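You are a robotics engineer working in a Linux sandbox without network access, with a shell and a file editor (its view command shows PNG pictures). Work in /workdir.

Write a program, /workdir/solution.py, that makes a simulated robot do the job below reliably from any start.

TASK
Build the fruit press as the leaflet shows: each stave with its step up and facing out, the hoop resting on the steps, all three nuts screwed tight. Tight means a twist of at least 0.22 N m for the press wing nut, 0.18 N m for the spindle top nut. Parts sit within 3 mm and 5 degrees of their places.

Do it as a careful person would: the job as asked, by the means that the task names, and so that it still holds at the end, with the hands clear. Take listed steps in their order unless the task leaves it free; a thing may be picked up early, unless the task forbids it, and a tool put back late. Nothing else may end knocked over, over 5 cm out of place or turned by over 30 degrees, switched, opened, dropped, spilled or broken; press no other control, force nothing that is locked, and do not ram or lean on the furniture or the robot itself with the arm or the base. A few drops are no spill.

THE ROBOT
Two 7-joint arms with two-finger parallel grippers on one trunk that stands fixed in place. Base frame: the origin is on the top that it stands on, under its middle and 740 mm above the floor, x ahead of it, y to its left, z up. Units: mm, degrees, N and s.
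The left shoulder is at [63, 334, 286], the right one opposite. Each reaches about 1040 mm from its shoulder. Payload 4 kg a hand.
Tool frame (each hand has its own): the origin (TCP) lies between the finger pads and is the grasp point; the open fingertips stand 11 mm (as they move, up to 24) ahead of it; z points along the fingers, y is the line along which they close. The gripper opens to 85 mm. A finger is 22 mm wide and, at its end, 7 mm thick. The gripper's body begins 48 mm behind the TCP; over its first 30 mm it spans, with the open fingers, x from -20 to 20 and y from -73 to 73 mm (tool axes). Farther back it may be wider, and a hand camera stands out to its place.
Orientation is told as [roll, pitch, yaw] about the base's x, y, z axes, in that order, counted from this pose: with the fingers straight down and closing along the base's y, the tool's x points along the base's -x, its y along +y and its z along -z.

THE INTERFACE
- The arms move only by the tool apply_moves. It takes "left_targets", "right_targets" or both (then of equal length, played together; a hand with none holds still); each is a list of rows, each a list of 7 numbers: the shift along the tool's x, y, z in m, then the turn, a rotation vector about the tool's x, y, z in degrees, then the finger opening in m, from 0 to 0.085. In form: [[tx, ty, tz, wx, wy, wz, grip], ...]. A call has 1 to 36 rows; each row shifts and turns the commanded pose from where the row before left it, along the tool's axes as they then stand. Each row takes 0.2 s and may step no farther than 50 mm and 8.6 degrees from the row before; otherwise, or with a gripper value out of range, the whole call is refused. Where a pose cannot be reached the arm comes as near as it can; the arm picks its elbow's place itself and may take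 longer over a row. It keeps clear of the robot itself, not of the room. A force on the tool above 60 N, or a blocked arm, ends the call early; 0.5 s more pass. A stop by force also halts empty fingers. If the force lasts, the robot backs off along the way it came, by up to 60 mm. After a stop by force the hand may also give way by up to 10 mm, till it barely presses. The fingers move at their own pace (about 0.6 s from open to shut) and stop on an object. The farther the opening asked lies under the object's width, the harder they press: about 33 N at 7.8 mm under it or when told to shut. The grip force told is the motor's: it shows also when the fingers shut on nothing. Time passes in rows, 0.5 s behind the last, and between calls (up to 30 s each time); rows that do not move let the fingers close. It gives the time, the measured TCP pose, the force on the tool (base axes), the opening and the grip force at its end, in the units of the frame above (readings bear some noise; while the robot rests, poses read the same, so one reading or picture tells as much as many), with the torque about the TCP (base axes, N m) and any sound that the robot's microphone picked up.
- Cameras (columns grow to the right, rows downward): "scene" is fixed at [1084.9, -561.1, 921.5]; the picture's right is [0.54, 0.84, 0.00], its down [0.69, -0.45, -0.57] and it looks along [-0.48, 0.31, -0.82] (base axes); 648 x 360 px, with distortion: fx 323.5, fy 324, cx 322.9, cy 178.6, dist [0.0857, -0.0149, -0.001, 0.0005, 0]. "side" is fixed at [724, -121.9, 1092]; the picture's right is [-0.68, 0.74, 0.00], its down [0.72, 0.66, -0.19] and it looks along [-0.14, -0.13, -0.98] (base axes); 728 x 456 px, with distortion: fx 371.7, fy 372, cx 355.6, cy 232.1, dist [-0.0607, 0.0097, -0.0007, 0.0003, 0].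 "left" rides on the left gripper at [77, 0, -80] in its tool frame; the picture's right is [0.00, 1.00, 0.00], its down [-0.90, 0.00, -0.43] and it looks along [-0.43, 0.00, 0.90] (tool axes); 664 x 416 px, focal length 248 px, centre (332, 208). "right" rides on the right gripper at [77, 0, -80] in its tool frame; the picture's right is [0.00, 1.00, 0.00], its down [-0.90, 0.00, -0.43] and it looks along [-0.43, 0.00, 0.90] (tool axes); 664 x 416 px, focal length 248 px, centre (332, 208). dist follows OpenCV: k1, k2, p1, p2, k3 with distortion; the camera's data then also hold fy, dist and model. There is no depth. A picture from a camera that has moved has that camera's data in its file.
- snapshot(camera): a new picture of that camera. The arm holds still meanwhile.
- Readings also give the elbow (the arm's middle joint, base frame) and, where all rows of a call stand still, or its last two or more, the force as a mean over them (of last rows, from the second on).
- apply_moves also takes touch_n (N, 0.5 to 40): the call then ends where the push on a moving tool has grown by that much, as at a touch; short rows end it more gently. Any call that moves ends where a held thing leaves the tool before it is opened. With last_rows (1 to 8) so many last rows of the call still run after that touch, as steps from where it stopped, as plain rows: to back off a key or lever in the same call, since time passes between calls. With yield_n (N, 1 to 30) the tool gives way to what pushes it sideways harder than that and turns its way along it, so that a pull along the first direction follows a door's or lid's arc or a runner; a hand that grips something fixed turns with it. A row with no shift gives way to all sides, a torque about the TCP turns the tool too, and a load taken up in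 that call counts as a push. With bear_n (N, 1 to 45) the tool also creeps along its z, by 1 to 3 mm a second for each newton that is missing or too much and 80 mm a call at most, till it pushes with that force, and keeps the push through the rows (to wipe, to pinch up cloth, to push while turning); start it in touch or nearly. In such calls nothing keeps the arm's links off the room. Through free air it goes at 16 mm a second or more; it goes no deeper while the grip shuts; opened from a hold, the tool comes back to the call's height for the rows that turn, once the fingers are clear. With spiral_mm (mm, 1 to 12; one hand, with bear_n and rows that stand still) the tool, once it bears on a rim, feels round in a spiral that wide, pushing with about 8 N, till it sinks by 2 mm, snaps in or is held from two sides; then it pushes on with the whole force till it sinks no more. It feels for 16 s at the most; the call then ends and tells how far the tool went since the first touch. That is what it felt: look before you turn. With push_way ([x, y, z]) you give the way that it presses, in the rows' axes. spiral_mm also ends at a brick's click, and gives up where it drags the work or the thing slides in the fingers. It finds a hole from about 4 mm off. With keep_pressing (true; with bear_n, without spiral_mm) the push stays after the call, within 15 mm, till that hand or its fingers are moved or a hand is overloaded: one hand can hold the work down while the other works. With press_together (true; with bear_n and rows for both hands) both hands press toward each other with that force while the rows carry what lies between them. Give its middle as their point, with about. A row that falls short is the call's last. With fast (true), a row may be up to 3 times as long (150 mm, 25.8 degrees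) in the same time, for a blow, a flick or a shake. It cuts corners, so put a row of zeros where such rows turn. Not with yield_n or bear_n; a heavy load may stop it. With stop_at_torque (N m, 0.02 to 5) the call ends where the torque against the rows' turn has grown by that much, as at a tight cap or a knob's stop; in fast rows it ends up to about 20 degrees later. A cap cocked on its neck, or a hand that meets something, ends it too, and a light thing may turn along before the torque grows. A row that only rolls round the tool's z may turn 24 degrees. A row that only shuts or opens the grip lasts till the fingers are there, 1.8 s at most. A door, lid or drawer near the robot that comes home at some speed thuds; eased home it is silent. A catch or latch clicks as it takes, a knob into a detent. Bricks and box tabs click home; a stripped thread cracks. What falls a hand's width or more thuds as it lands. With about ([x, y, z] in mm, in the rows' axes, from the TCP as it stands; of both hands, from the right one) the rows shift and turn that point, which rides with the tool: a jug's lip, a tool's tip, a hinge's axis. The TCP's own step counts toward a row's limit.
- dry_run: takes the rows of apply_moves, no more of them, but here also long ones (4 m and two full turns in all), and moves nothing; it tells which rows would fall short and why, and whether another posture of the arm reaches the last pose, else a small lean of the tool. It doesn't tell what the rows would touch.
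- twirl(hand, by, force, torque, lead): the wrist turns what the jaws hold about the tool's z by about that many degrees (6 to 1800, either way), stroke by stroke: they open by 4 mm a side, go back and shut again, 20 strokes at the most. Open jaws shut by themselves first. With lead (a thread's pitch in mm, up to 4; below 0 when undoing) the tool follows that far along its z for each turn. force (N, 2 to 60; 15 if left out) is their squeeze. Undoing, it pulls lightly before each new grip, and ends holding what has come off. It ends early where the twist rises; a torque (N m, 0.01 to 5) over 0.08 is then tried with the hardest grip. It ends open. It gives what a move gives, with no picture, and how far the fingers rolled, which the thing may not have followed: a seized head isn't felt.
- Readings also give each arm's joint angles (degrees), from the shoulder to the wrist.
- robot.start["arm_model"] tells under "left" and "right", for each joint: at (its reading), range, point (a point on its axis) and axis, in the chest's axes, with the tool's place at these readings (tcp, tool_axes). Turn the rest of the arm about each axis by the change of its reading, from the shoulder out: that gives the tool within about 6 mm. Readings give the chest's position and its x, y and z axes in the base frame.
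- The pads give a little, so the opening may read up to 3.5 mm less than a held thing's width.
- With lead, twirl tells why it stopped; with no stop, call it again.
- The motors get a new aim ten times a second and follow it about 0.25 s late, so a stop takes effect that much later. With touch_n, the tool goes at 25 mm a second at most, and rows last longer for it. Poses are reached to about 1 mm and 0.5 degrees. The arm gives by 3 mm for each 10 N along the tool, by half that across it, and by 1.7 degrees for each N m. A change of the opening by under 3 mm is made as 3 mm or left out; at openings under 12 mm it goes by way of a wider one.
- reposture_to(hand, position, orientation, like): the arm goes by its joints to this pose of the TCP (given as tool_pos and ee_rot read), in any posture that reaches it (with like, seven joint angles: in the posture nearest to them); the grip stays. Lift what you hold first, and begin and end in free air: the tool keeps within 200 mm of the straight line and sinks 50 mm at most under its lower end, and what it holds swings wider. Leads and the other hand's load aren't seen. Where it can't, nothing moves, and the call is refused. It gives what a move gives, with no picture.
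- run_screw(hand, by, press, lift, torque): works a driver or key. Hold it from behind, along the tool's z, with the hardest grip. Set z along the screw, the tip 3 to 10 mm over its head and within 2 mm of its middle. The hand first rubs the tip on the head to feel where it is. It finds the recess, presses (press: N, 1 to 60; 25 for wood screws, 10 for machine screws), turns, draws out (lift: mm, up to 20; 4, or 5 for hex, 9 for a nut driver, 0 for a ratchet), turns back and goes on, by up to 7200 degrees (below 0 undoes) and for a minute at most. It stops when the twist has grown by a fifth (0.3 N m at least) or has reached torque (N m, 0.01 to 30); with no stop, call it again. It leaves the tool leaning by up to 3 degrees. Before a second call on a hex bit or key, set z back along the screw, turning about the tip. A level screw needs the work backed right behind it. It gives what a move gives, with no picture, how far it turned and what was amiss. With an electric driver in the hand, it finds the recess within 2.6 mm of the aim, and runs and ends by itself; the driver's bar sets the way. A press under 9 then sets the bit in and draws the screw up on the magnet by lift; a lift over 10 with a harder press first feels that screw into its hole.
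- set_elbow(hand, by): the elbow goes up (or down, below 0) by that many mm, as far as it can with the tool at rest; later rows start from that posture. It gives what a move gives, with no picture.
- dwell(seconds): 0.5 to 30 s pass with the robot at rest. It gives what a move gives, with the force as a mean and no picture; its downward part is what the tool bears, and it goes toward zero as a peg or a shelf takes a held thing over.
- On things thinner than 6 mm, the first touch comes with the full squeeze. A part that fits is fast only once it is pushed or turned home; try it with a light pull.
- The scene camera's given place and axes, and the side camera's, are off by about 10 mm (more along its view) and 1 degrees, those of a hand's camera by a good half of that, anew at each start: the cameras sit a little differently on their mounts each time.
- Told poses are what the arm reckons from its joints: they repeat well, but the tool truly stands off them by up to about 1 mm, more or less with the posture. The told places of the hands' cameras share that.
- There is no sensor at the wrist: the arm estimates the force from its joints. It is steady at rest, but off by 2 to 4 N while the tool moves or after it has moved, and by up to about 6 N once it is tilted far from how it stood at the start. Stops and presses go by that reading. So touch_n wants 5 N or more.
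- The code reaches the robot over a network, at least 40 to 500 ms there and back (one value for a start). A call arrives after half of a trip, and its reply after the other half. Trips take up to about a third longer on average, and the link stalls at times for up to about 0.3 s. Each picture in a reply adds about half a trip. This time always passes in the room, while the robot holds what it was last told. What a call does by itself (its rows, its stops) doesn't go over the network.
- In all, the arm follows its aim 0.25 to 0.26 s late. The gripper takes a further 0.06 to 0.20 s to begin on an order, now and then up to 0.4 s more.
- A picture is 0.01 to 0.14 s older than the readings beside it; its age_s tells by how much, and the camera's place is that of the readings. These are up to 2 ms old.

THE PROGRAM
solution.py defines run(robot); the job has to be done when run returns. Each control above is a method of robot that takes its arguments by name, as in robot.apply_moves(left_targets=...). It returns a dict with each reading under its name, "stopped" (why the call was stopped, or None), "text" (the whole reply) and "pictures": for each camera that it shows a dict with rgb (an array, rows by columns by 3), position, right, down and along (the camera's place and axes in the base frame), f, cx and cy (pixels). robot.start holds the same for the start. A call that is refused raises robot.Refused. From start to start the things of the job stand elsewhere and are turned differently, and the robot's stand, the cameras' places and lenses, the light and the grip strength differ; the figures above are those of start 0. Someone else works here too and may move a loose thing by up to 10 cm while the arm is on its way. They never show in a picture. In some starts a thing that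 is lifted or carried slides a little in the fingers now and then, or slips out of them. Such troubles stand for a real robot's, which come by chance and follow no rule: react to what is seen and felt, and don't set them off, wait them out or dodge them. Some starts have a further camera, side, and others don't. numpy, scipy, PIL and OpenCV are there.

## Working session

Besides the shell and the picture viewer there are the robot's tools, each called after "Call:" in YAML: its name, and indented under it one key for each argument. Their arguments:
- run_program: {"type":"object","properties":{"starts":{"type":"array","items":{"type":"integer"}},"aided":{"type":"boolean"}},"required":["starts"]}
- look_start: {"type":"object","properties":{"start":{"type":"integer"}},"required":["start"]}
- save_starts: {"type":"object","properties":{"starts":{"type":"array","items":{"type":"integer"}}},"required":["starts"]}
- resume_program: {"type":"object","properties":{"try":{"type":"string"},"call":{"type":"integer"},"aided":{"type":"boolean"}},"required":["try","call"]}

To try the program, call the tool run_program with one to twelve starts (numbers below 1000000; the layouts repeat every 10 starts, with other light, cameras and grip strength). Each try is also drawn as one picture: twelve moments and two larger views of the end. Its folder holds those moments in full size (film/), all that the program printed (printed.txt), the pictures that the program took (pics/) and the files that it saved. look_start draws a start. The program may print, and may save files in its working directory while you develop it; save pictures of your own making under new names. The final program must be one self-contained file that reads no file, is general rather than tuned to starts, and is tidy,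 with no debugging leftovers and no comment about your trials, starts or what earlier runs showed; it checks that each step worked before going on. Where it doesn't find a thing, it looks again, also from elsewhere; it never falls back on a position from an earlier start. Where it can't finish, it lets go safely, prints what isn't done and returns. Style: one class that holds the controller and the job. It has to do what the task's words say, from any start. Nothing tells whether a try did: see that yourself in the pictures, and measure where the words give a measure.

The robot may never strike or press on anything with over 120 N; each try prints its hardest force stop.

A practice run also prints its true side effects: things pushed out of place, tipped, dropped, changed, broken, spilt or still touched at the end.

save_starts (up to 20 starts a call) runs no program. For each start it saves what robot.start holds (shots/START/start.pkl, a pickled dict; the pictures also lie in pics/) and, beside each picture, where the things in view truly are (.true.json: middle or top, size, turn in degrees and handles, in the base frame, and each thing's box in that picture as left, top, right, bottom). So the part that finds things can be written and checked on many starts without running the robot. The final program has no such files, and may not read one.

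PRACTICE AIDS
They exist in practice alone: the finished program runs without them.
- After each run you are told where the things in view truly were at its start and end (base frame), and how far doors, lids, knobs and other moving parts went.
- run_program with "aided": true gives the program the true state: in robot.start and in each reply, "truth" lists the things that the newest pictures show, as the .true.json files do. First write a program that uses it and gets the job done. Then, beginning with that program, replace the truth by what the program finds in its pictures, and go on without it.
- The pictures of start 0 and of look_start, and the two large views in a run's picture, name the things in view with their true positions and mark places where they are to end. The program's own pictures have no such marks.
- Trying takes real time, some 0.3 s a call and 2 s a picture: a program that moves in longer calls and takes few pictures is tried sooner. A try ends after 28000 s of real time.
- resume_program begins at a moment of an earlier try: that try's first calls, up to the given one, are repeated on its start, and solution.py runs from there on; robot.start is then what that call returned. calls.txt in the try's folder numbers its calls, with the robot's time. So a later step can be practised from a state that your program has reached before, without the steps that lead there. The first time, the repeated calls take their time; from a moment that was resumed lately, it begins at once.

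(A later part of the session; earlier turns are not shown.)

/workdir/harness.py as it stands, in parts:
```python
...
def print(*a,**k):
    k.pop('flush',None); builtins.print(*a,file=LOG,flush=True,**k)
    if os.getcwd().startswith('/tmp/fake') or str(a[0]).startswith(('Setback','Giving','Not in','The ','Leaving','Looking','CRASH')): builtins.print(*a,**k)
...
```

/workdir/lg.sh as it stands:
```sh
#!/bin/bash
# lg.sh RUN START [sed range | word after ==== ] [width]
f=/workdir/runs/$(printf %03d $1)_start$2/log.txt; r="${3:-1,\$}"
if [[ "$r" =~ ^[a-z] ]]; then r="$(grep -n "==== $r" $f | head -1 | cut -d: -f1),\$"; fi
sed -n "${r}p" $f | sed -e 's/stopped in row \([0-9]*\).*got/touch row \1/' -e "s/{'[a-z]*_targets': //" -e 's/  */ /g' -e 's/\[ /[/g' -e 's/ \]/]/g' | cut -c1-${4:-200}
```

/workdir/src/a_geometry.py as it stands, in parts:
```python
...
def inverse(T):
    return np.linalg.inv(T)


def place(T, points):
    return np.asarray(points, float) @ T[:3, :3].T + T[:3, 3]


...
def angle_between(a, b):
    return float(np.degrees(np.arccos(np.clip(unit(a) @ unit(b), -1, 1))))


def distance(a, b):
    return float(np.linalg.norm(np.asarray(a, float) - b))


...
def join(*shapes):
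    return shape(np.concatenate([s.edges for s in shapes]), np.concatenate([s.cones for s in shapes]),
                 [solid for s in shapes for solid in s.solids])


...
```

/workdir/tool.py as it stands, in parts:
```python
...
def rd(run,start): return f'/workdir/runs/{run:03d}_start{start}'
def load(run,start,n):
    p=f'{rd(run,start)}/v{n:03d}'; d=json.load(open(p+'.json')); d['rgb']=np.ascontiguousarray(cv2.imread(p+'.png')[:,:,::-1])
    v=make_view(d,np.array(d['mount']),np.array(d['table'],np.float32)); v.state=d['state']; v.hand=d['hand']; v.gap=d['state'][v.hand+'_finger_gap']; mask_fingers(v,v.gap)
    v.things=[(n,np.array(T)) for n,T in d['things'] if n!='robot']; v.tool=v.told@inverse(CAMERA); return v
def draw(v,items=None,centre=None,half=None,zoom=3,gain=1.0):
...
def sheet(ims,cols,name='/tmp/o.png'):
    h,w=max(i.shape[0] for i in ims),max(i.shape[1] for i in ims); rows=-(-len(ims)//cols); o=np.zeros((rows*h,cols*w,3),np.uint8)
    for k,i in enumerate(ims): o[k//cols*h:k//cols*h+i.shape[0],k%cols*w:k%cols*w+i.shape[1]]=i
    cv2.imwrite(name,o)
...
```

View /workdir/runs/025_start82/film.png

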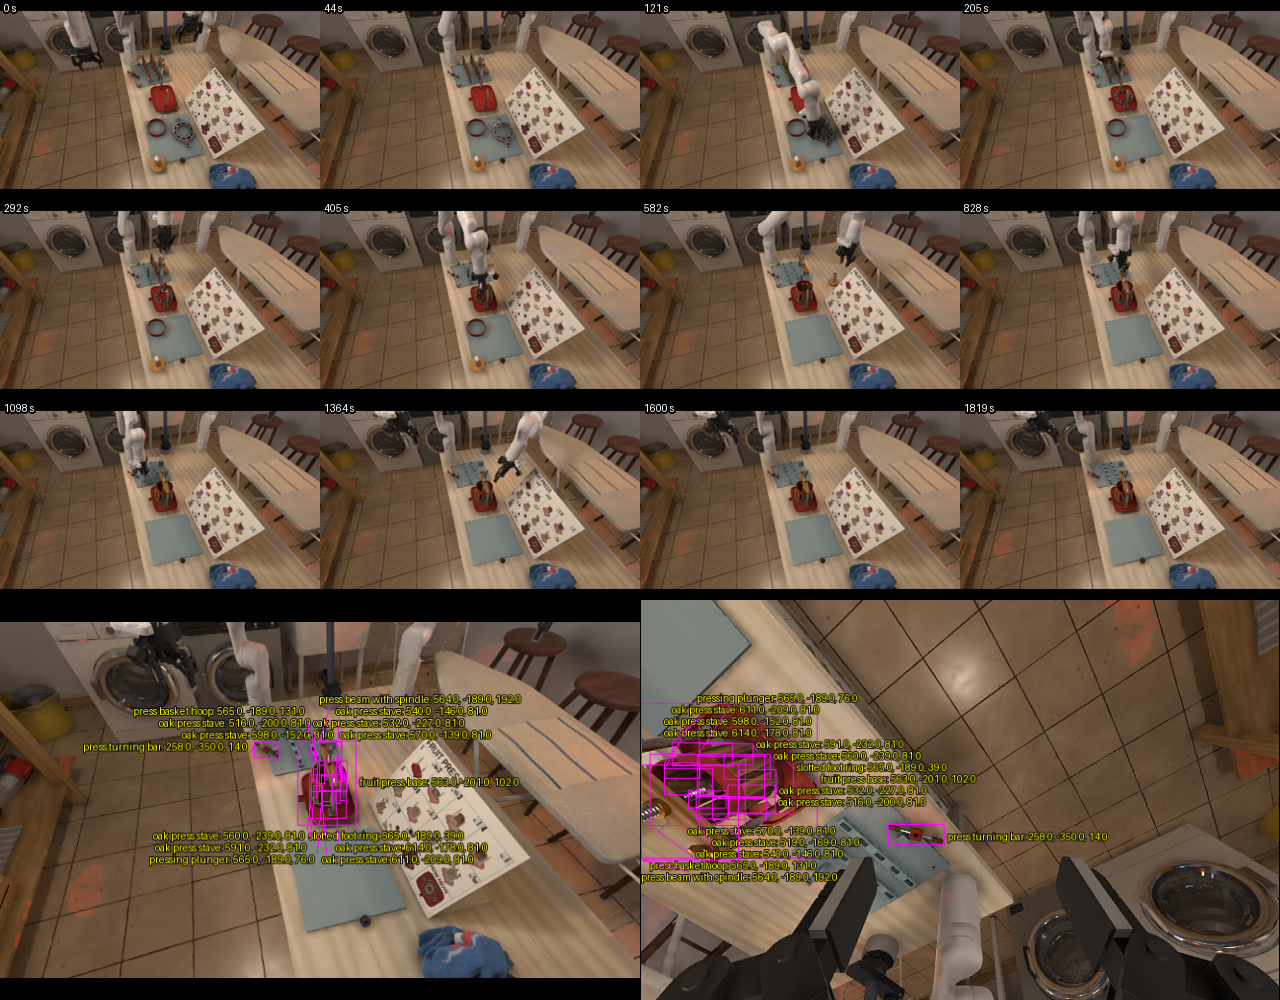

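```bash
cd /workdir && ./lg.sh 25 82 "wing" 230 | grep -v "match\|set_fingers\|run_down\|slid?" | awk '/^#431 /{f=1} f' | head -60; grep -n -B3 -A3 "held thing left" runs/025_start82/log.txt | grep -i "swing\|plunger" | cut -c1-200 | head
```

```text
#431 t1115.9 r let_go.rise 2 at [208.1 -161.9 92.4] [3. -25.1 -95.7] F [3.6 1.8 -0.9] Tz -0.2 gap 20.7 0.1 J [42 32 -30 126 30 55 -10]
#432 t1118.7 r peek.travel 8 at [209.8 -173. 98.4] [0.1 -16.4 -150.5] F [1.1 2. 1.5] Tz 0.08 gap 20.7 0.0 J [23 24 -23 130 7 43 -22]
#434 snap v123
#435 t1124.9 r peek.travel 16 at [212.1 -134. 87.7] [-0.1 11.8 89.7] F [2.1 1.4 1.1] Tz -0.12 gap 85.1 0.2 J [72 23 17 132 0 36 -147]
#436 snap v124
 recognise wing nut 0.53 n241 by [2.3, -0.3, -2.1] [14.4, 0.7, -0.9]
EXAMINED wing nut True [205.2, -172.0, 24.3] rpy [90.1, -17.0, 90.6]
PLAN wing nut right final False score -10.3 w42 grip [0.0, -19.3, 22.0] rpy [0.0, 60.0, -90.0] tilt 34->42 to [443.9, 51.2, 2.7] rpy [-18.0, 0.0, 60.0] 8.8s
#438 t1141.4 r approach.travel 14 at [227.1 -177.6 97.8] [-19.8 -28.6 -169.5] F [1.6 0.6 1.4] Tz -0.17 gap 56.2 0.0 J [-10 36 -31 127 -9 47 -6]
#439 snap v125
 approach wing nut 0.52 n406 by [-0.0, 0.2, -0.0] [-0.9, -0.2, 0.3]
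 refit wing nut 0.52 n152 by [-0.1, 0.1, -0.1] [-0.1, -0.2, 0.1]
#440 t1144.9 r fetch.grasp 4 10 at [227.1 -176.6 43.] [-18.2 -28.3 -169.8] F [1.4 0.1 1.1] Tz -0.06 gap 56.2 0.0 J [-5 44 -27 128 -7 37 -7]
#442 t1147.5 r advance.fetch 2 at [227. -176.5 73.5] [-18.2 -28.3 -169.8] F [-0.1 -0.5 -1.8] Tz -0.15 gap 42.2 27.4 J [-7 39 -29 128 -8 42 -8]
#443 snap v126
 check_hold wing nut 0.51 n145 by [-0.1, -0.1, 0.3] [0.6, -0.0, 0.2]
#444 t1151.2 r travel.withdraw 6 at [227.7 -175.8 149.9] [-18.2 -28.3 -169.8] F [0.8 0.2 -0.8] Tz -0.11 gap 42.2 27.7 J [-10 27 -32 124 -12 57 -8]
#445 t1154.4 r travel.withdraw 8 at [227.3 -176.1 250.] [-18.3 -28.3 -169.8] F [0.8 -0.4 -0.4] Tz -0.06 gap 42.2 28.1 J [-14 14 -34 115 -16 78 -9]
#446 t1164.0 r travel.swing_to at [520.9 -1.9 180.2] [0. 42. -30.5] F [1.2 -1.6 1.3] Tz -0.2 gap 42.2 27.3 J [19 62 -2 42 -31 104 130]
#447 t1166.6 r set_down.travel 8 at [453.7 45.6 60.3] [0.1 42. -30.6] F [0.7 -0.8 0.8] Tz -0.05 gap 42.2 27.6 J [24 64 -3 62 -32 82 136]
#448 snap v127
 check_hold wing nut 0.56 n145 by [0.0, -0.2, -0.4] [-0.0, -0.0, 0.3]
 refit rack 0.55 n150 by [-1.9, -1.0, 0.0] [0.0, 0.0, -0.0]
#449 t1169.9 r advance.set_down 2 6 at [452.1 44.1 29.7] [-0.2 42.7 -31.1] F [1.8 -0.4 2.5] Tz 0.01 gap 42.2 28.2 J [23 67 -3 62 -32 80 138] 
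 >> ["touch row 2"]
#451 t1172.3 r let_go.rise 2 at [452.1 43.8 69.5] [0. 42.1 -31.] F [1.3 -0.7 0.1] Tz -0.14 gap 56.2 0.2 J [23 63 -4 63 -31 82 135]
#452 t1174.2 r peek.travel 3 at [483.1 22.4 61.9] [4.4 26.8 -28.5] F [0.3 -0.1 -0.5] Tz -0.17 gap 56.2 0.0 J [26 55 0 72 -26 68 137]
#454 snap v128
#455 t1178.8 r peek.travel 7 at [449.3 68.7 81.4] [-15.1 -13.4 -5.8] F [-0.3 0.4 0.3] Tz 0.0 gap 85.1 0.1 J [66 52 19 74 5 62 117]
#456 snap v129
 recognise wing nut 0.23 n344 by [1.4, -0.6, -0.3] [1.7, 0.1, -1.3]
EXAMINED wing nut True [443.9, 49.4, 0.0] rpy [0.0, -0.0, 60.5]
PLAN wing nut right final True score 4.7 w42 grip [0.0, 0.0, 28.9] rpy [0.0, 0.0, -90.0] tilt 0->0 to [645.5, -196.4, 186.0] rpy [0.0, 0.0, -5.3] 2.7s
#458 t1187.4 r approach.travel 4 at [443.5 49.9 83.9] [-0.1 -0.1 -29.6] F [1. 0.4 -0.3] Tz -0.17 gap 56.2 0.2 J [53 44 14 84 -12 53 115]
#459 snap v130
 approach wing nut 0.62 n501 by [-0.1, 0.2, -0.2] [0.8, 0.6, 0.3]
 refit wing nut 0.65 n168 by [-0.1, 0.1, -0.0] [-0.0, -0.1, -0.2]
#460 t1191.0 r fetch.grasp 4 10 at [444.7 48.2 29.] [0.2 0. -29.6] F [-0.8 0.5 1.6] Tz -0.06 gap 56.2 0.1 J [51 49 12 87 -13 45 116]
#462 t1193.7 r advance.fetch 2 at [444. 49.1 58.6] [0.2 0. -29.6] F [0.9 0.4 -0.4] Tz -0.08 gap 41.4 27.1 J [52 46 14 86 -13 49 116]
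#463 snap v131
 check_hold wing nut 0.60 n130 by [0.3, 0.0, -0.1] [-0.1, 0.0, 0.2]
#464 t1198.5 r travel.withdraw 7 at [444.6 48.8 150.4] [0.2 0. -29.6] F [0.3 0.4 -0.4] Tz -0.08 gap 41.4 27.5 J [53 39 16 81 -11 61 115]
#465 t1202.1 r travel.swing_to at [550. -33.6 227.5] [-1.1 0.3 -46.6] F [3.1 -3.2 0.6] Tz -0.11 gap 31.1 0.0 J [31 40 0 62 0 78 102] 
 >> ['heard: thud', 'stopped (right hand): the held thing left the tool; the commanded pose is now the measured one']
Setback with the wing nut: the hand was stopped on its way (stopped (right hand): the held thing left the tool; the commanded pose is now the measured one).
#467 t1204.4 r let_go.rise 2 at [544.8 -27.1 254.3] [-1.3 0.7 -45.5] F [0.3 1. -1.] Tz 0.0 gap 56.2 0.1 J [31 40 -1 59 0 83 103]
#468 t1206.8 r peek.travel 6 at [549.4 -54.4 87.1] [0. -2.4 -90.5] F [1.3 0.4 1.6] Tz -0.03 gap 56.2 0.1 J [36 47 11 77 -7 57 65]
#470 snap v132
#471 t1213.8 r peek.travel 19 at [529.6 -22.6 86.3] [0. -2.2 150.2] F [0.3 -1.7 0.7] Tz -0.18 gap 85.1 0.1 J [51 51 36 78 -33 63 -39]
#472 snap v133
 recognise wing nut 0.04 n328 by [-0.9, 0.1, 0.5] [0.7, -0.3, -0.1]
EXAMINED wing nut False None
#473 t1223.4 r overview.withdraw 8 at [510.4 -35.7 400.8] [-0.1 -2. 150.2] F [0. 0. -0.7] Tz -0.09 gap 85.1 0.0 J [47 37 41 42 -26 108 -50]
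#474 t1225.5 r overview.travel 6 at [301.6 67.3 386.] [0.3 25.3 165.2] F [1.5 0.5 0.6] Tz -0.1 gap 85.1 0.0 J [106 22 47 76 9 83 -77]
#475 snap v134
#476 t1230.8 r overview.travel 20 at [355.3 24.6 384.8] [0.3 26. -44.9] F [-0.9 1. 0.1] Tz -0.11 gap 85.1 0.0 J [44 22 18 72 -31 95 107]
#477 snap v135
#478 t1235.0 r overview.travel 15 at [570.7 -98.1 378.9] [0.1 45.5 -155.1] F [-1.4 -0.4 2.] Tz -0.12 gap 85.1 0.2 J [59 6 39 105 -15 25 14]
#479 snap v136
#480 t1238.2 r overview.travel 9 at [479.9 -406.3 385.8] [0.2 25.6 -104.8] F [-1. -0.9 -0.6] Tz -0.25 gap 85.1 0.2 J [-6 18 32 78 -33 96 112]
552-      check_hold plunger 0.55 n55 by [0.2, 0.5, 0.1] [0.3, -0.0, 0.0]
554-#243 t544.4 r travel.swing_to at [482.1  40.  409.6] [  0.6  40.6 -62.8] F [ 0.5 -2.   1.5] Tz -0.13 gap 14.8 0.2 J [ 21  33   3  56 -42  96  95] 
556:Setback with the plunger: the hand was stopped on its way (stopped (right hand): the held thing left the tool; the commanded pose is now the measured one).
938-#465 t1202.1 r travel.swing_to at [550.  -33.6 227.5] [ -1.1   0.3 -46.6] F [ 3.1 -3.2  0.6] Tz -0.11 gap 31.1 0.0 J [ 31  40   0  62   0  78 102] 
```

```bash
cd /workdir && cat tool.py | head -40; for d in runs/02[1-5]_start*; do python - $d <<'E'
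import sys,re
L=open(sys.argv[1]+'/log.txt').read().split('\n'); held=False; out=[]
for i,l in enumerate(L):
    if l.startswith('PLAN'): cur=' '.join(l.split()[1:3]).replace(' right','').replace(' left','')+' '+re.findall(r' (w[\d.R]+) ',l)[0]
    if 'advance.fetch' in l: held=True
    if 'let_go' in l or 'run_down' in l: held=False
    if held and 'swing_to' in l: out.append(cur+(' LOST' if 'held thing left' in L[i+1] else ''))
if out: print(sys.argv[1][5:],out)
E
done
```

```text
"""offline helpers for the logged pictures"""
import sys, json, os, types, numpy as np, cv2, glob
S=types.ModuleType('S'); exec(compile(''.join(open(f).read() for f in sorted(glob.glob('/workdir/src/[a-y]_*.py'))),'src','exec'),S.__dict__)
globals().update({k:v for k,v in vars(S).items() if not k.startswith('__')})
np.set_printoptions(precision=1,suppress=True,linewidth=200)
def show(T): return 'None' if T is None else f'{np.round(T[:3,3],1).tolist()} rpy {np.round(Rotation.from_matrix(T[:3,:3]).as_euler("xyz",degrees=True),1).tolist()}'
def delta(A,B): return f'{np.round((B-A)[:3,3],1).tolist()} {np.round(rotation_vector(B@inverse(A)),1).tolist()}'
_f=make_fixtures(); TH={t.name:t for t in [*_f,make_ring(),make_stave(_f[1],RACK_SLOTS[0]),make_hoop(),make_plunger(),make_beam(_f[1]),make_wing_nut(82),make_bar(),make_top_nut()]}
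def rd(run,start): return f'/workdir/runs/{run:03d}_start{start}'
def load(run,start,n):
    p=f'{rd(run,start)}/v{n:03d}'; d=json.load(open(p+'.json')); d['rgb']=np.ascontiguousarray(cv2.imread(p+'.png')[:,:,::-1])
    v=make_view(d,np.array(d['mount']),np.array(d['table'],np.float32)); v.state=d['state']; v.hand=d['hand']; v.gap=d['state'][v.hand+'_finger_gap']; mask_fingers(v,v.gap)
    v.things=[(n,np.array(T)) for n,T in d['things'] if n!='robot']; v.tool=v.told@inverse(CAMERA); return v
def draw(v,items=None,centre=None,half=None,zoom=3,gain=1.0):
    items=[(TH[n].shape,T) for n,T in v.things] if items is None else items
    H,W=v.rgb.shape[:2]; x0,y0,x1,y1=0,0,W,H
    if centre is not None:
        c=project(v,np.array(centre,float)) if len(centre)==3 else np.array(centre); hx,hy=(half,half) if np.isscalar(half) else half
        x0,y0=int(np.clip(c[0]-hx,0,W-2*hx)),int(np.clip(c[1]-hy,0,H-2*hy)); x1,y1=x0+2*hx,y0+2*hy
    im=cv2.resize(np.clip(v.rgb[y0:y1,x0:x1,::-1]*gain,0,255).astype(np.uint8),None,fx=zoom,fy=zoom,interpolation=cv2.INTER_CUBIC)
    for i,(s,T) in enumerate(items):
        P,_=visible_edges(s,T,v.pose[:3,3],[o for j,o in enumerate(items) if j!=i] if len(items)>3 else ()); px=project(v,place(T,P))
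        for p in px[in_sight(v,px)] if len(px) else (): cv2.circle(im,tuple(np.int32((p+.5-(x0,y0))*zoom)),1 if zoom>1.5 else 0,[(0,255,0),(255,0,255),(255,255,0)][i%3 if len(items)<4 else 0],-1)
    return im
def sheet(ims,cols,name='/tmp/o.png'):
    h,w=max(i.shape[0] for i in ims),max(i.shape[1] for i in ims); rows=-(-len(ims)//cols); o=np.zeros((rows*h,cols*w,3),np.uint8)
    for k,i in enumerate(ims): o[k//cols*h:k//cols*h+i.shape[0],k%cols*w:k%cols*w+i.shape[1]]=i
    cv2.imwrite(name,o)
def held(v,name): return min((T for n,T in v.things if n==name),key=lambda T:distance(middle_of(TH[name],T),v.tool[:3,3]))
import re
def episodes(run,start,name):
    """per hold: picture numbers of the check_holds, and the log lines"""
    out=[]; cur=None; last=None
    for l in open(rd(run,start)+'/log.txt'):
        if l.startswith('PLAN'):
            cur=Record(name=' '.join(l.split()[1:3]).replace(' right','').replace(' left',''),plan=l,views=[],lines=[]); out.append(cur)
        m=re.search(r'snap v(\d+)',l)
        if m: last=int(m.group(1))
        if cur:
            cur.lines.append(l)
021_start40 ['wing nut w42']
021_start42 ['wing nut w11']
021_start44 ['wing nut w42', 'bar w27.6']
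021_start47 ['ring w24.5', 'ring w24.5']
021_start48 ['ring w24.5', 'plunger w26 LOST', 'wing nut w42', 'wing nut w11']
022_start50 ['top nut w27']
022_start51 ['wing nut w42', 'wing nut w42', 'top nut w27']
022_start52 ['plunger w26', 'wing nut w11']
022_start54 ['plunger w26', 'plunger w26']
022_start55 ['bar w27.6', 'bar w27.6']
022_start56 ['wing nut w42', 'wing nut w42']
022_start58 ['ring w24.5 LOST']
022_start59 ['bar w27.6', 'bar w27.6']
023_start60 ['wing nut w42', 'top nut w27']
023_start61 ['plunger w26', 'top nut w27']
023_start62 ['top nut w27']
023_start63 ['wing nut w12.0R']
023_start65 ['plunger w26', 'wing nut w42', 'top nut w27']
023_start68 ['ring w24.5', 'ring w24.5', 'wing nut w11', 'wing nut w42']
023_start69 ['stave w12', 'plunger w26', 'plunger w26']
024_start70 ['wing nut w42']
024_start72 ['wing nut w42']
024_start74 ['top nut w27', 'top nut w27']
024_start75 ['hoop w4', 'bar w27.6', 'bar w27.6', 'top nut w27', 'top nut w27']
024_start77 ['top nut w27', 'top nut w27']
024_start78 ['ring w24.5', 'ring w24.5', 'ring w24.5', 'ring w24.5', 'ring w24.5', 'ring w24.5', 'ring w24.5', 'ring w24.5', 'ring w24.5', 'ring w24.5', 'ring w24.5', 'ring w24.5', 'plunger w26', 'wing nut w42', 'wing nut w42', 'wing nut w42', 'wing nut w42']
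025_start82 ['plunger w26 LOST', 'wing nut w42', 'wing nut w42 LOST']
025_start86 ['wing nut w42', 'wing nut w42', 'bar w27.6']
025_start87 ['wing nut w42']
025_start88 ['top nut w27']
```

```bash
cd /workdir && export OMP_NUM_THREADS=1 && ./lg.sh 25 82 "wing" 150 | awk '/^#480 /{f=1} f' | grep "snap\|match\|EXAM\|Setback" | head -70 | tr '\n' ';' | cut -c1-4500; python - <<'E'
from tool import *
ims=[draw(load(25,82,n),[],zoom=1) for n in (132,133,134,135,136,139)]
sheet(ims,2)
E
```

```text
#481 snap v137;#483 snap v138;#485 snap v139; match bar near [256, -352, 10] 108t 0.68 n945 [258.4, -349.2, 7.6] rpy [-0.2, -0.1, 35.7] 1.5s; match top nut near [991, -216, 10] 19t 0.26 n417 [992.5, -215.9, -8.7] rpy [-1.3, 2.4, -0.0] 0.4s; match top nut near [293, -321, 22] 19t 0.26 n615 [296.2, -308.1, 23.6] rpy [-83.5, -0.7, -146.8] 0.5s; match top nut near [-9, 75, 22] 19t 0.20 n370 [-5.9, 47.8, 28.8] rpy [95.7, 0.5, 171.3] 0.5s; match top nut near [-46, -440, 10] 19t 0.20 n328 [-46.7, -435.2, 10.0] rpy [96.1, -0.8, -179.7] 0.5s;#494 snap v140;#497 snap v141;#499 snap v142;#501 snap v143;#503 snap v144;#505 snap v145;#510 snap v146;#513 snap v147;#515 snap v148;#517 snap v149;#519 snap v150;#521 snap v151;#523 snap v152;#525 snap v153;#527 snap v154;#529 snap v155;#531 snap v156;#535 snap v157; match wing nut near [616, 49, 22] 27t 0.08 n331 [610.2, 30.0, 9.5] rpy [86.8, -5.1, 133.0] 1.0s; match bar near [256, -352, 10] 108t 0.63 n1897 [258.5, -349.3, 7.6] rpy [-1.2, -0.1, 35.8] 5.5s; match top nut near [986, -216, 10] 19t 0.30 n839 [989.9, -217.7, -5.7] rpy [-7.5, 1.5, -0.1] 0.9s; match top nut near [642, -123, 10] 19t 0.06 n311 [653.7, -120.3, 17.4] rpy [81.9, 0.8, -26.2] 1.4s; match top nut near [298, -310, 22] 19t 0.14 n1116 [306.4, -329.8, 12.1] rpy [90.9, -0.0, -135.7] 2.2s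; match top nut near [668, -201, 22] 19t 0.09 n614 [677.5, -200.1, 28.0] rpy [-87.2, -0.1, 98.7] 1.9s; match top nut near [-41, -482, 22] 19t 0.16 n536 [-40.5, -488.5, 20.7] rpy [92.1, 0.0, 79.1] 0.8s; match top nut near [17, -446, 10] 19t 0.38 n408 [19.4, -432.7, 12.3] rpy [108.8, -3.2, 179.0] 1.0s; match top nut near [53, -446, 22] 19t 0.09 n797 [47.4, -453.3, 32.8] rpy [81.2, -1.0, 25.6] 1.2s;#537 snap v158;#539 snap v159; match wing nut near [618, 37, 10] 27t 0.13 n68 [616.1, 43.6, -5.6] rpy [-4.3, 0.0, 20.8] 0.3s; match wing nut near [616, 44, 4] 16t 0.17 n72 [615.8, 41.4, -10.8] rpy [-7.8, 5.7, 19.5] 0.3s; match wing nut near [618, 37, 10] 954t 0.14 n68 [615.6, 44.8, 15.8] rpy [172.7, -9.2, 19.8] 3.1s; match wing nut near [617, 44, 6] 16t 0.16 n72 [614.3, 44.0, 10.7] rpy [172.2, -18.2, 21.3] 0.3s; match wing nut near [612, 44, 40] 27t 0.17 n155 [610.5, 46.6, 23.5] rpy [-2.3, -7.3, 23.2] 0.4s; match wing nut near [609, 47, 33] 16t 0.20 n112 [613.8, 47.0, 20.2] rpy [-8.0, -14.0, 28.1] 0.6s; match wing nut near [612, 44, 40] 954t 0.15 n152 [606.8, 46.1, 43.0] rpy [177.8, -20.7, 31.7] 2.7s; match wing nut near [610, 48, 34] 16t 0.21 n94 [608.7, 46.4, 35.4] rpy [169.7, -38.6, 36.7] 0.2s;EXAMINED wing nut False None;#541 snap v160;#543 snap v161; match wing nut near [646, -196, 196] 27t 0.09 n283 [659.2, -205.7, 197.9] rpy [91.2, 1.3, -137.9] 0.6s; match wing nut near [652, -198, 198] 16t 0.09 n294 [659.6, -204.7, 198.3] rpy [91.6, 3.9, -134.0] 0.3s; match wing nut near [646, -196, 196] 954t 0.09 n240 [652.3, -185.4, 204.6] rpy [-148.5, -82.8, 148.9] 5.2s; match wing nut near [642, -186, 204] 16t 0.12 n280 [664.7, -185.4, 206.1] rpy [168.6, -76.2, -172.4] 0.4s;EXAMINED wing nut False None;Setback with the wing nut: it is nowhere to be seen.;#546 snap v162;#548 snap v163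;#550 snap v164;#552 snap v165;#554 snap v166;#556 snap v167; match bar near [256, -352, 10] 108t 0.67 n957 [258.4, -349.1, 7.8] rpy [-0.4, -0.1, 35.6] 1.8s; match top nut near [991, -216, 10] 19t 0.28 n419 [991.6, -215.5, -8.2] rpy [-0.4, 2.6, 0.0] 0.5s; match top nut near [293, -321, 22] 19t 0.17 n568 [306.6, -325.7, 25.1] rpy [92.1, 0.2, -149.8] 0.7s; match top nut near [-15, 75, 22] 19t 0.22 n469 [-4.7, 66.1, 26.2] rpy [89.9, 0.0, 5.5] 0.7s; match top nut near [-46, -435, 10] 19t 0.21 n328 [-37.4, -436.5, -4.8] rpy [95.9, -0.8, -179.3] 0.7s;#559 snap v168;#562 snap v169;#564 snap v170;#566 snap v171;#568 snap v172;
```

View /tmp/o.png

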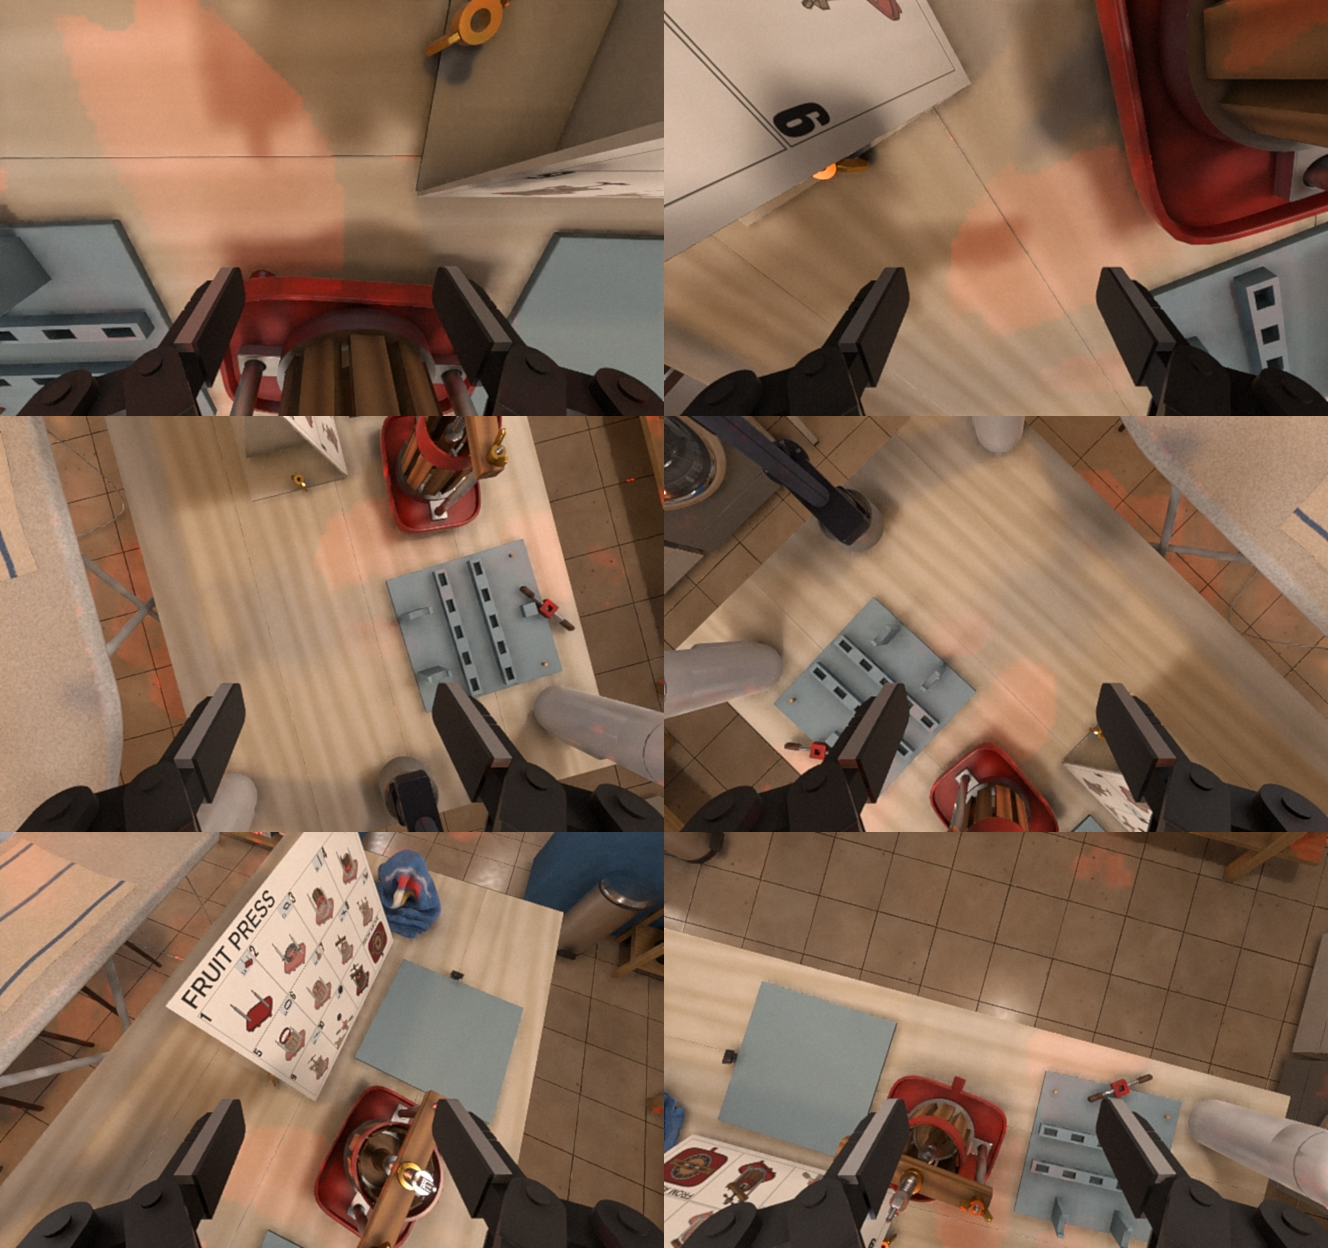

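```bash
cd /workdir && export OMP_NUM_THREADS=1 && python - <<'E'
from tool import *
import json
L=TH['leaflet']; cand=[]
for st in (82,80,86,89):
  for f in sorted(glob.glob(rd(25,st)+'/v*.json')):
    d=json.load(open(f)); T=[np.array(T) for n,T in d['things'] if n=='leaflet']
    if not T: continue
    e=place(inverse(T[0]),d['position']); al=np.array(d['along'])@T[0][:3,:3]
    tgt=np.array([-200,80,40]); 
    if e[0]<-230 and e[1]>e[2]*0.577-120 and angle_between(al,tgt-e)<35: cand.append((distance(e,tgt),st,int(f[-8:-5]),e.round().tolist()))
cand.sort(); print(cand[:20])
ims=[]
for _,st,n,e in cand[:6]:
    v=load(25,st,n); ims.append(draw(v,[(L.shape,T) for nm,T in v.things if nm=='leaflet'],zoom=1))
sheet(ims,2)
E
```

```text
[(132.70369753202365, 82, 187, [-243.0, 35.0, 157.0]), (133.8713349060322, 82, 159, [-269.0, 86.0, 155.0]), (134.1731718362962, 82, 158, [-269.0, 86.0, 155.0]), (136.89060516747992, 82, 186, [-271.0, 86.0, 157.0]), (138.27303011480006, 82, 197, [-276.0, 89.0, 155.0]), (230.12275123665069, 80, 132, [-389.0, 135.0, 159.0]), (243.13818364434422, 82, 81, [-348.0, 124.0, 228.0]), (271.34224498273625, 80, 84, [-361.0, 185.0, 232.0]), (271.41119259673326, 82, 106, [-443.0, 150.0, 138.0]), (293.7983893981343, 82, 129, [-468.0, 148.0, 139.0]), (332.61378917599205, 82, 84, [-477.0, 197.0, 183.0]), (516.8028783786623, 82, 203, [-323.0, 307.0, 488.0]), (524.8879879490252, 82, 201, [-345.0, 310.0, 489.0])]
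```

View /tmp/o.png

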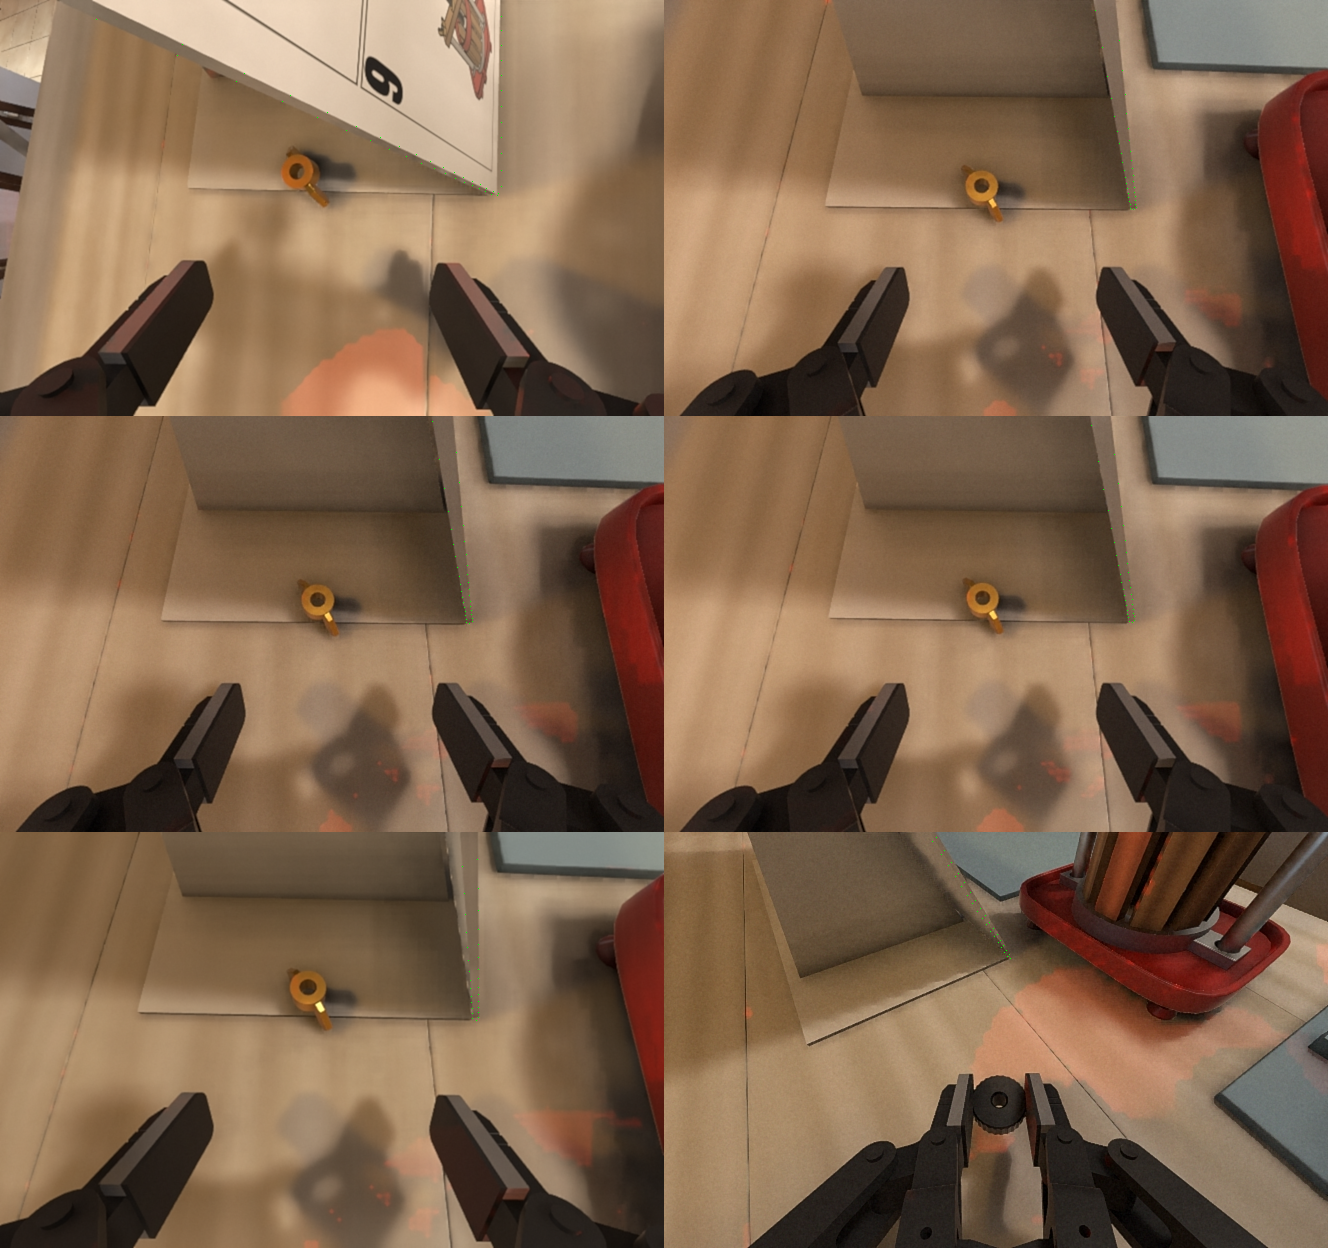

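```bash
cd /workdir && for s in 81 82 83; do echo == $s; ./lg.sh 25 $s "plunger" 200 | grep -v "match\|snap\|set_fingers\|slid?\|peek" | sed -e 's/F \[.*gap/gap/' | awk '/Setback/{print; c=4} c==0{print} c>0&&/EXAM|PLAN/{print; c--; if(c<=2) exit}' | head -30; done
```

```text
== 81
==== plunger: call 284, t591.0, real 1080 s, cpu 125 s, 224 MB
 recognise plunger 0.60 n394 by [-1.5, -0.4, 0.5] [0.2, -0.2, 0.0]
EXAMINED plunger True [929.2, -269.7, 8.0] rpy [0.0, 0.0, 135.0]
PLAN plunger right final False score -5.8 w26 grip [-6.5, 0.0, 89.7] rpy [0.0, 40.0, 180.0] tilt 40->40 to [479.1, 54.1, 0.0] rpy [0.0, 0.0, -20.0] 4.2s
#291 t607.4 r approach.travel 15 at [922.7 -266.8 152.5] [-0.2 39.9 155.] gap 38.4 0.0 J [20 69 33 34 -8 48 -37]
 approach plunger 0.61 n470 by [0.1, 0.0, 0.5] [0.3, -0.2, 0.0]
 refit plunger 0.63 n79 by [0.1, 0.3, -0.0] [0.5, -0.3, 0.0]
#293 t610.4 r fetch.grasp 4 10 at [922.8 -268.3 96.7] [-0.8 40.2 154.6] gap 38.4 0.1 J [21 72 33 38 -8 41 -39]
#295 t612.6 r advance.fetch 2 at [922.7 -268.2 127.1] [-0.8 40.1 154.5] gap 26.5 38.4 J [20 70 33 37 -8 44 -38]
 check_hold plunger 0.61 n48 by [-0.1, -0.6, -0.3] [-0.2, 0.1, -0.0]
#297 t616.1 r set_down.travel 28 at [890.4 -274.6 290.1] [-0.8 40.1 154.6] gap 15.3 0.0 J [21 57 35 34 -9 58 -32] 
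 >> ['stopped in row 5 (right hand): the held thing left the tool; the commanded pose is now the measured one']
Setback with the plunger: the hand was stopped on its way (stopped in row 5 (right hand): the held thing left the tool; the commanded pose is now the measured one).
EXAMINED plunger True [912.7, -272.5, 8.0] rpy [0.0, -0.0, 179.9]
PLAN plunger right final False score -5.4 w26 grip [-5.0, 0.0, 90.7] rpy [0.0, 30.0, 180.0] tilt 30->30 to [479.1, 54.1, 0.0] rpy [0.0, 0.0, 100.0] 3.4s
== 82
==== plunger: call 230, t510.7, real 1003 s, cpu 103 s, 225 MB
 recognise plunger 0.50 n418 by [0.1, -0.1, -0.0] [-0.3, 0.1, 0.0]
EXAMINED plunger True [972.4, -346.7, 8.0] rpy [-0.0, 0.0, 0.0]
PLAN plunger right final False score -6.2 w26 grip [-6.5, 0.0, 89.7] rpy [0.0, 40.0, 180.0] tilt 40->40 to [464.9, 49.9, 0.0] rpy [0.0, 0.0, 120.0] 1.9s
#237 t528.5 r approach.travel 8 at [965.6 -347.3 152.5] [-0.4 39.8 179.5] gap 37.7 0.0 J [-7 72 -28 26 32 45 -8]
 approach plunger 0.50 n500 by [-0.1, 0.1, 0.0] [0.0, -0.0, 0.0]
 refit plunger 0.61 n79 by [0.0, 0.2, -0.0] [-0.1, -0.4, -0.0]
#239 t532.0 r fetch.grasp 4 10 at [965.8 -346.7 98.] [0.2 40.9 -179.7] gap 37.7 0.0 J [-8 74 -26 33 33 36 -11]
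#241 t534.6 r advance.fetch 2 at [966.1 -345.8 127.9] [0.1 40.8 -179.8] gap 26.3 29.4 J [-7 72 -27 31 32 39 -10]
 check_hold plunger 0.55 n55 by [0.2, 0.5, 0.1] [0.3, -0.0, 0.0]
#243 t544.4 r travel.swing_to at [482.1 40. 409.6] [0.6 40.6 -62.8] gap 14.8 0.2 J [21 33 3 56 -42 96 95] 
 >> ['heard: thud', 'stopped (right hand): the held thing left the tool; the commanded pose is now the measured one']
Setback with the plunger: the hand was stopped on its way (stopped (right hand): the held thing left the tool; the commanded pose is now the measured one).
EXAMINED plunger True [455.4, 86.3, 0.0] rpy [-0.0, 0.0, 90.0]
EXAMINED plunger True [455.4, 86.3, 0.0] rpy [-0.0, 0.0, 90.0]
== 83
==== plunger: call 221, t465.5, real 936 s, cpu 98 s, 224 MB
 recognise plunger 0.54 n392 by [-0.6, -1.7, 0.6] [0.6, -0.3, 0.0]
EXAMINED plunger True [946.2, -340.2, 8.0] rpy [0.0, -0.0, 0.0]
PLAN plunger right final False score -5.7 w26 grip [-6.5, 0.0, 89.7] rpy [0.0, -40.0, 0.0] tilt 40->40 to [415.3, 42.3, 0.0] rpy [0.0, 0.0, -20.0] 3.8s
#228 t485.2 r approach.travel 34 at [939.7 -337.8 152.2] [0.4 -39.9 -20.1] gap 37.9 0.1 J [2 68 -11 34 35 45 140]
 approach plunger 0.49 n605 by [-0.0, 0.1, 0.3] [0.6, -0.2, 0.0]
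 refit plunger 0.52 n212 by [-0.2, -0.2, -0.1] [0.4, 0.3, 0.0]
#230 t488.4 r fetch.grasp 4 10 at [940.7 -339.8 98.3] [-0.3 -39.5 -19.8] gap 37.7 0.0 J [2 71 -10 36 36 41 137]
#232 t490.8 r advance.fetch 2 at [940.2 -339.2 127.9] [-0.3 -39.5 -19.8] gap 26.4 43.4 J [2 69 -11 34 36 44 139]
 check_hold plunger 0.49 n179 by [0.5, 0.8, -0.3] [0.5, -0.2, -0.0]
#234 t498.1 r set_down.travel 28 at [409.3 44.7 120.5] [-0.6 -39.9 -19.6] gap 26.4 43.5 J [74 41 7 100 48 50 56]
 check_hold plunger 0.37 n179 by [0.4, 0.4, 0.0] [0.3, -0.1, 0.0]
 refit rack 0.27 n143 by [-0.3, 0.6, 0.0] [0.0, 0.0, 0.1]
#236 t500.9 r advance.set_down 2 6 at [409.3 45.2 91.9] [-0.6 -39.9 -19.7] gap 26.4 43.5 J [75 44 8 101 50 47 52] 
 >> ["touch row 2"]
#238 t503.2 r let_go.rise 2 at [408.9 45.5 132.4] [-0.6 -39.9 -19.7] gap 37.9 0.0 J [74 40 6 100 48 52 57]
 recognise plunger 0.56 n391 by [-1.4, 1.9, 0.3] [0.0, -0.4, 0.0]
EXAMINED plunger True [413.0, 45.1, 0.0] rpy [-0.0, -0.0, 45.0]
PLAN plunger right final True score 1.9 w26 grip [0.0, 0.0, 97.0] rpy [0.0, 0.0, 0.0] tilt 0->0 to [555.3, -157.7, 30.0] rpy [0.0, 0.0, -60.2] 7.0s
#245 t521.3 r approach.travel 17 at [413.5 44.5 152.7] [0. -0.2 -35.] gap 38.4 0.0 J [35 38 -20 85 14 60 87]
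 approach plunger 0.55 n597 by [0.1, -0.1, 0.4] [-0.1, -0.4, 0.0]
 refit plunger 0.65 n206 by [0.1, -0.5, -0.0] [-0.3, 0.1, 0.0]
#247 t524.5 r fetch.grasp 4 10 at [412.9 44.9 97.1] [0. -0.1 -35.2] gap 38.4 0.0 J [36 42 -19 89 16 52 85]
#249 t526.9 r advance.fetch 2 at [412.3 44.8 126.9] [-0.2 0.4 -35.2] gap 26.4 42.5 J [35 40 -20 87 15 56 86]
 check_hold plunger 0.54 n164 by [0.8, 0.7, 0.3] [0.3, -0.2, 0.0]
#251 t530.0 r fit_in.travel 16 at [544.1 -3.3 227.2] [-0.3 0.1 -46.7] gap 15.1 0.1 J [26 43 -16 60 11 79 92] 
 >> ['stopped in row 8 (right hand): the held thing left the tool; the commanded pose is now the measured one']
Setback with the plunger: the hand was stopped on its way (stopped in row 8 (right hand): the held thing left the tool; the commanded pose is now the measured one).
EXAMINED plunger True [480.0, -12.2, 0.0] rpy [-0.0, -0.0, 0.0]
EXAMINED plunger True [480.0, -12.2, 0.0] rpy [-0.0, -0.0, 0.0]
```

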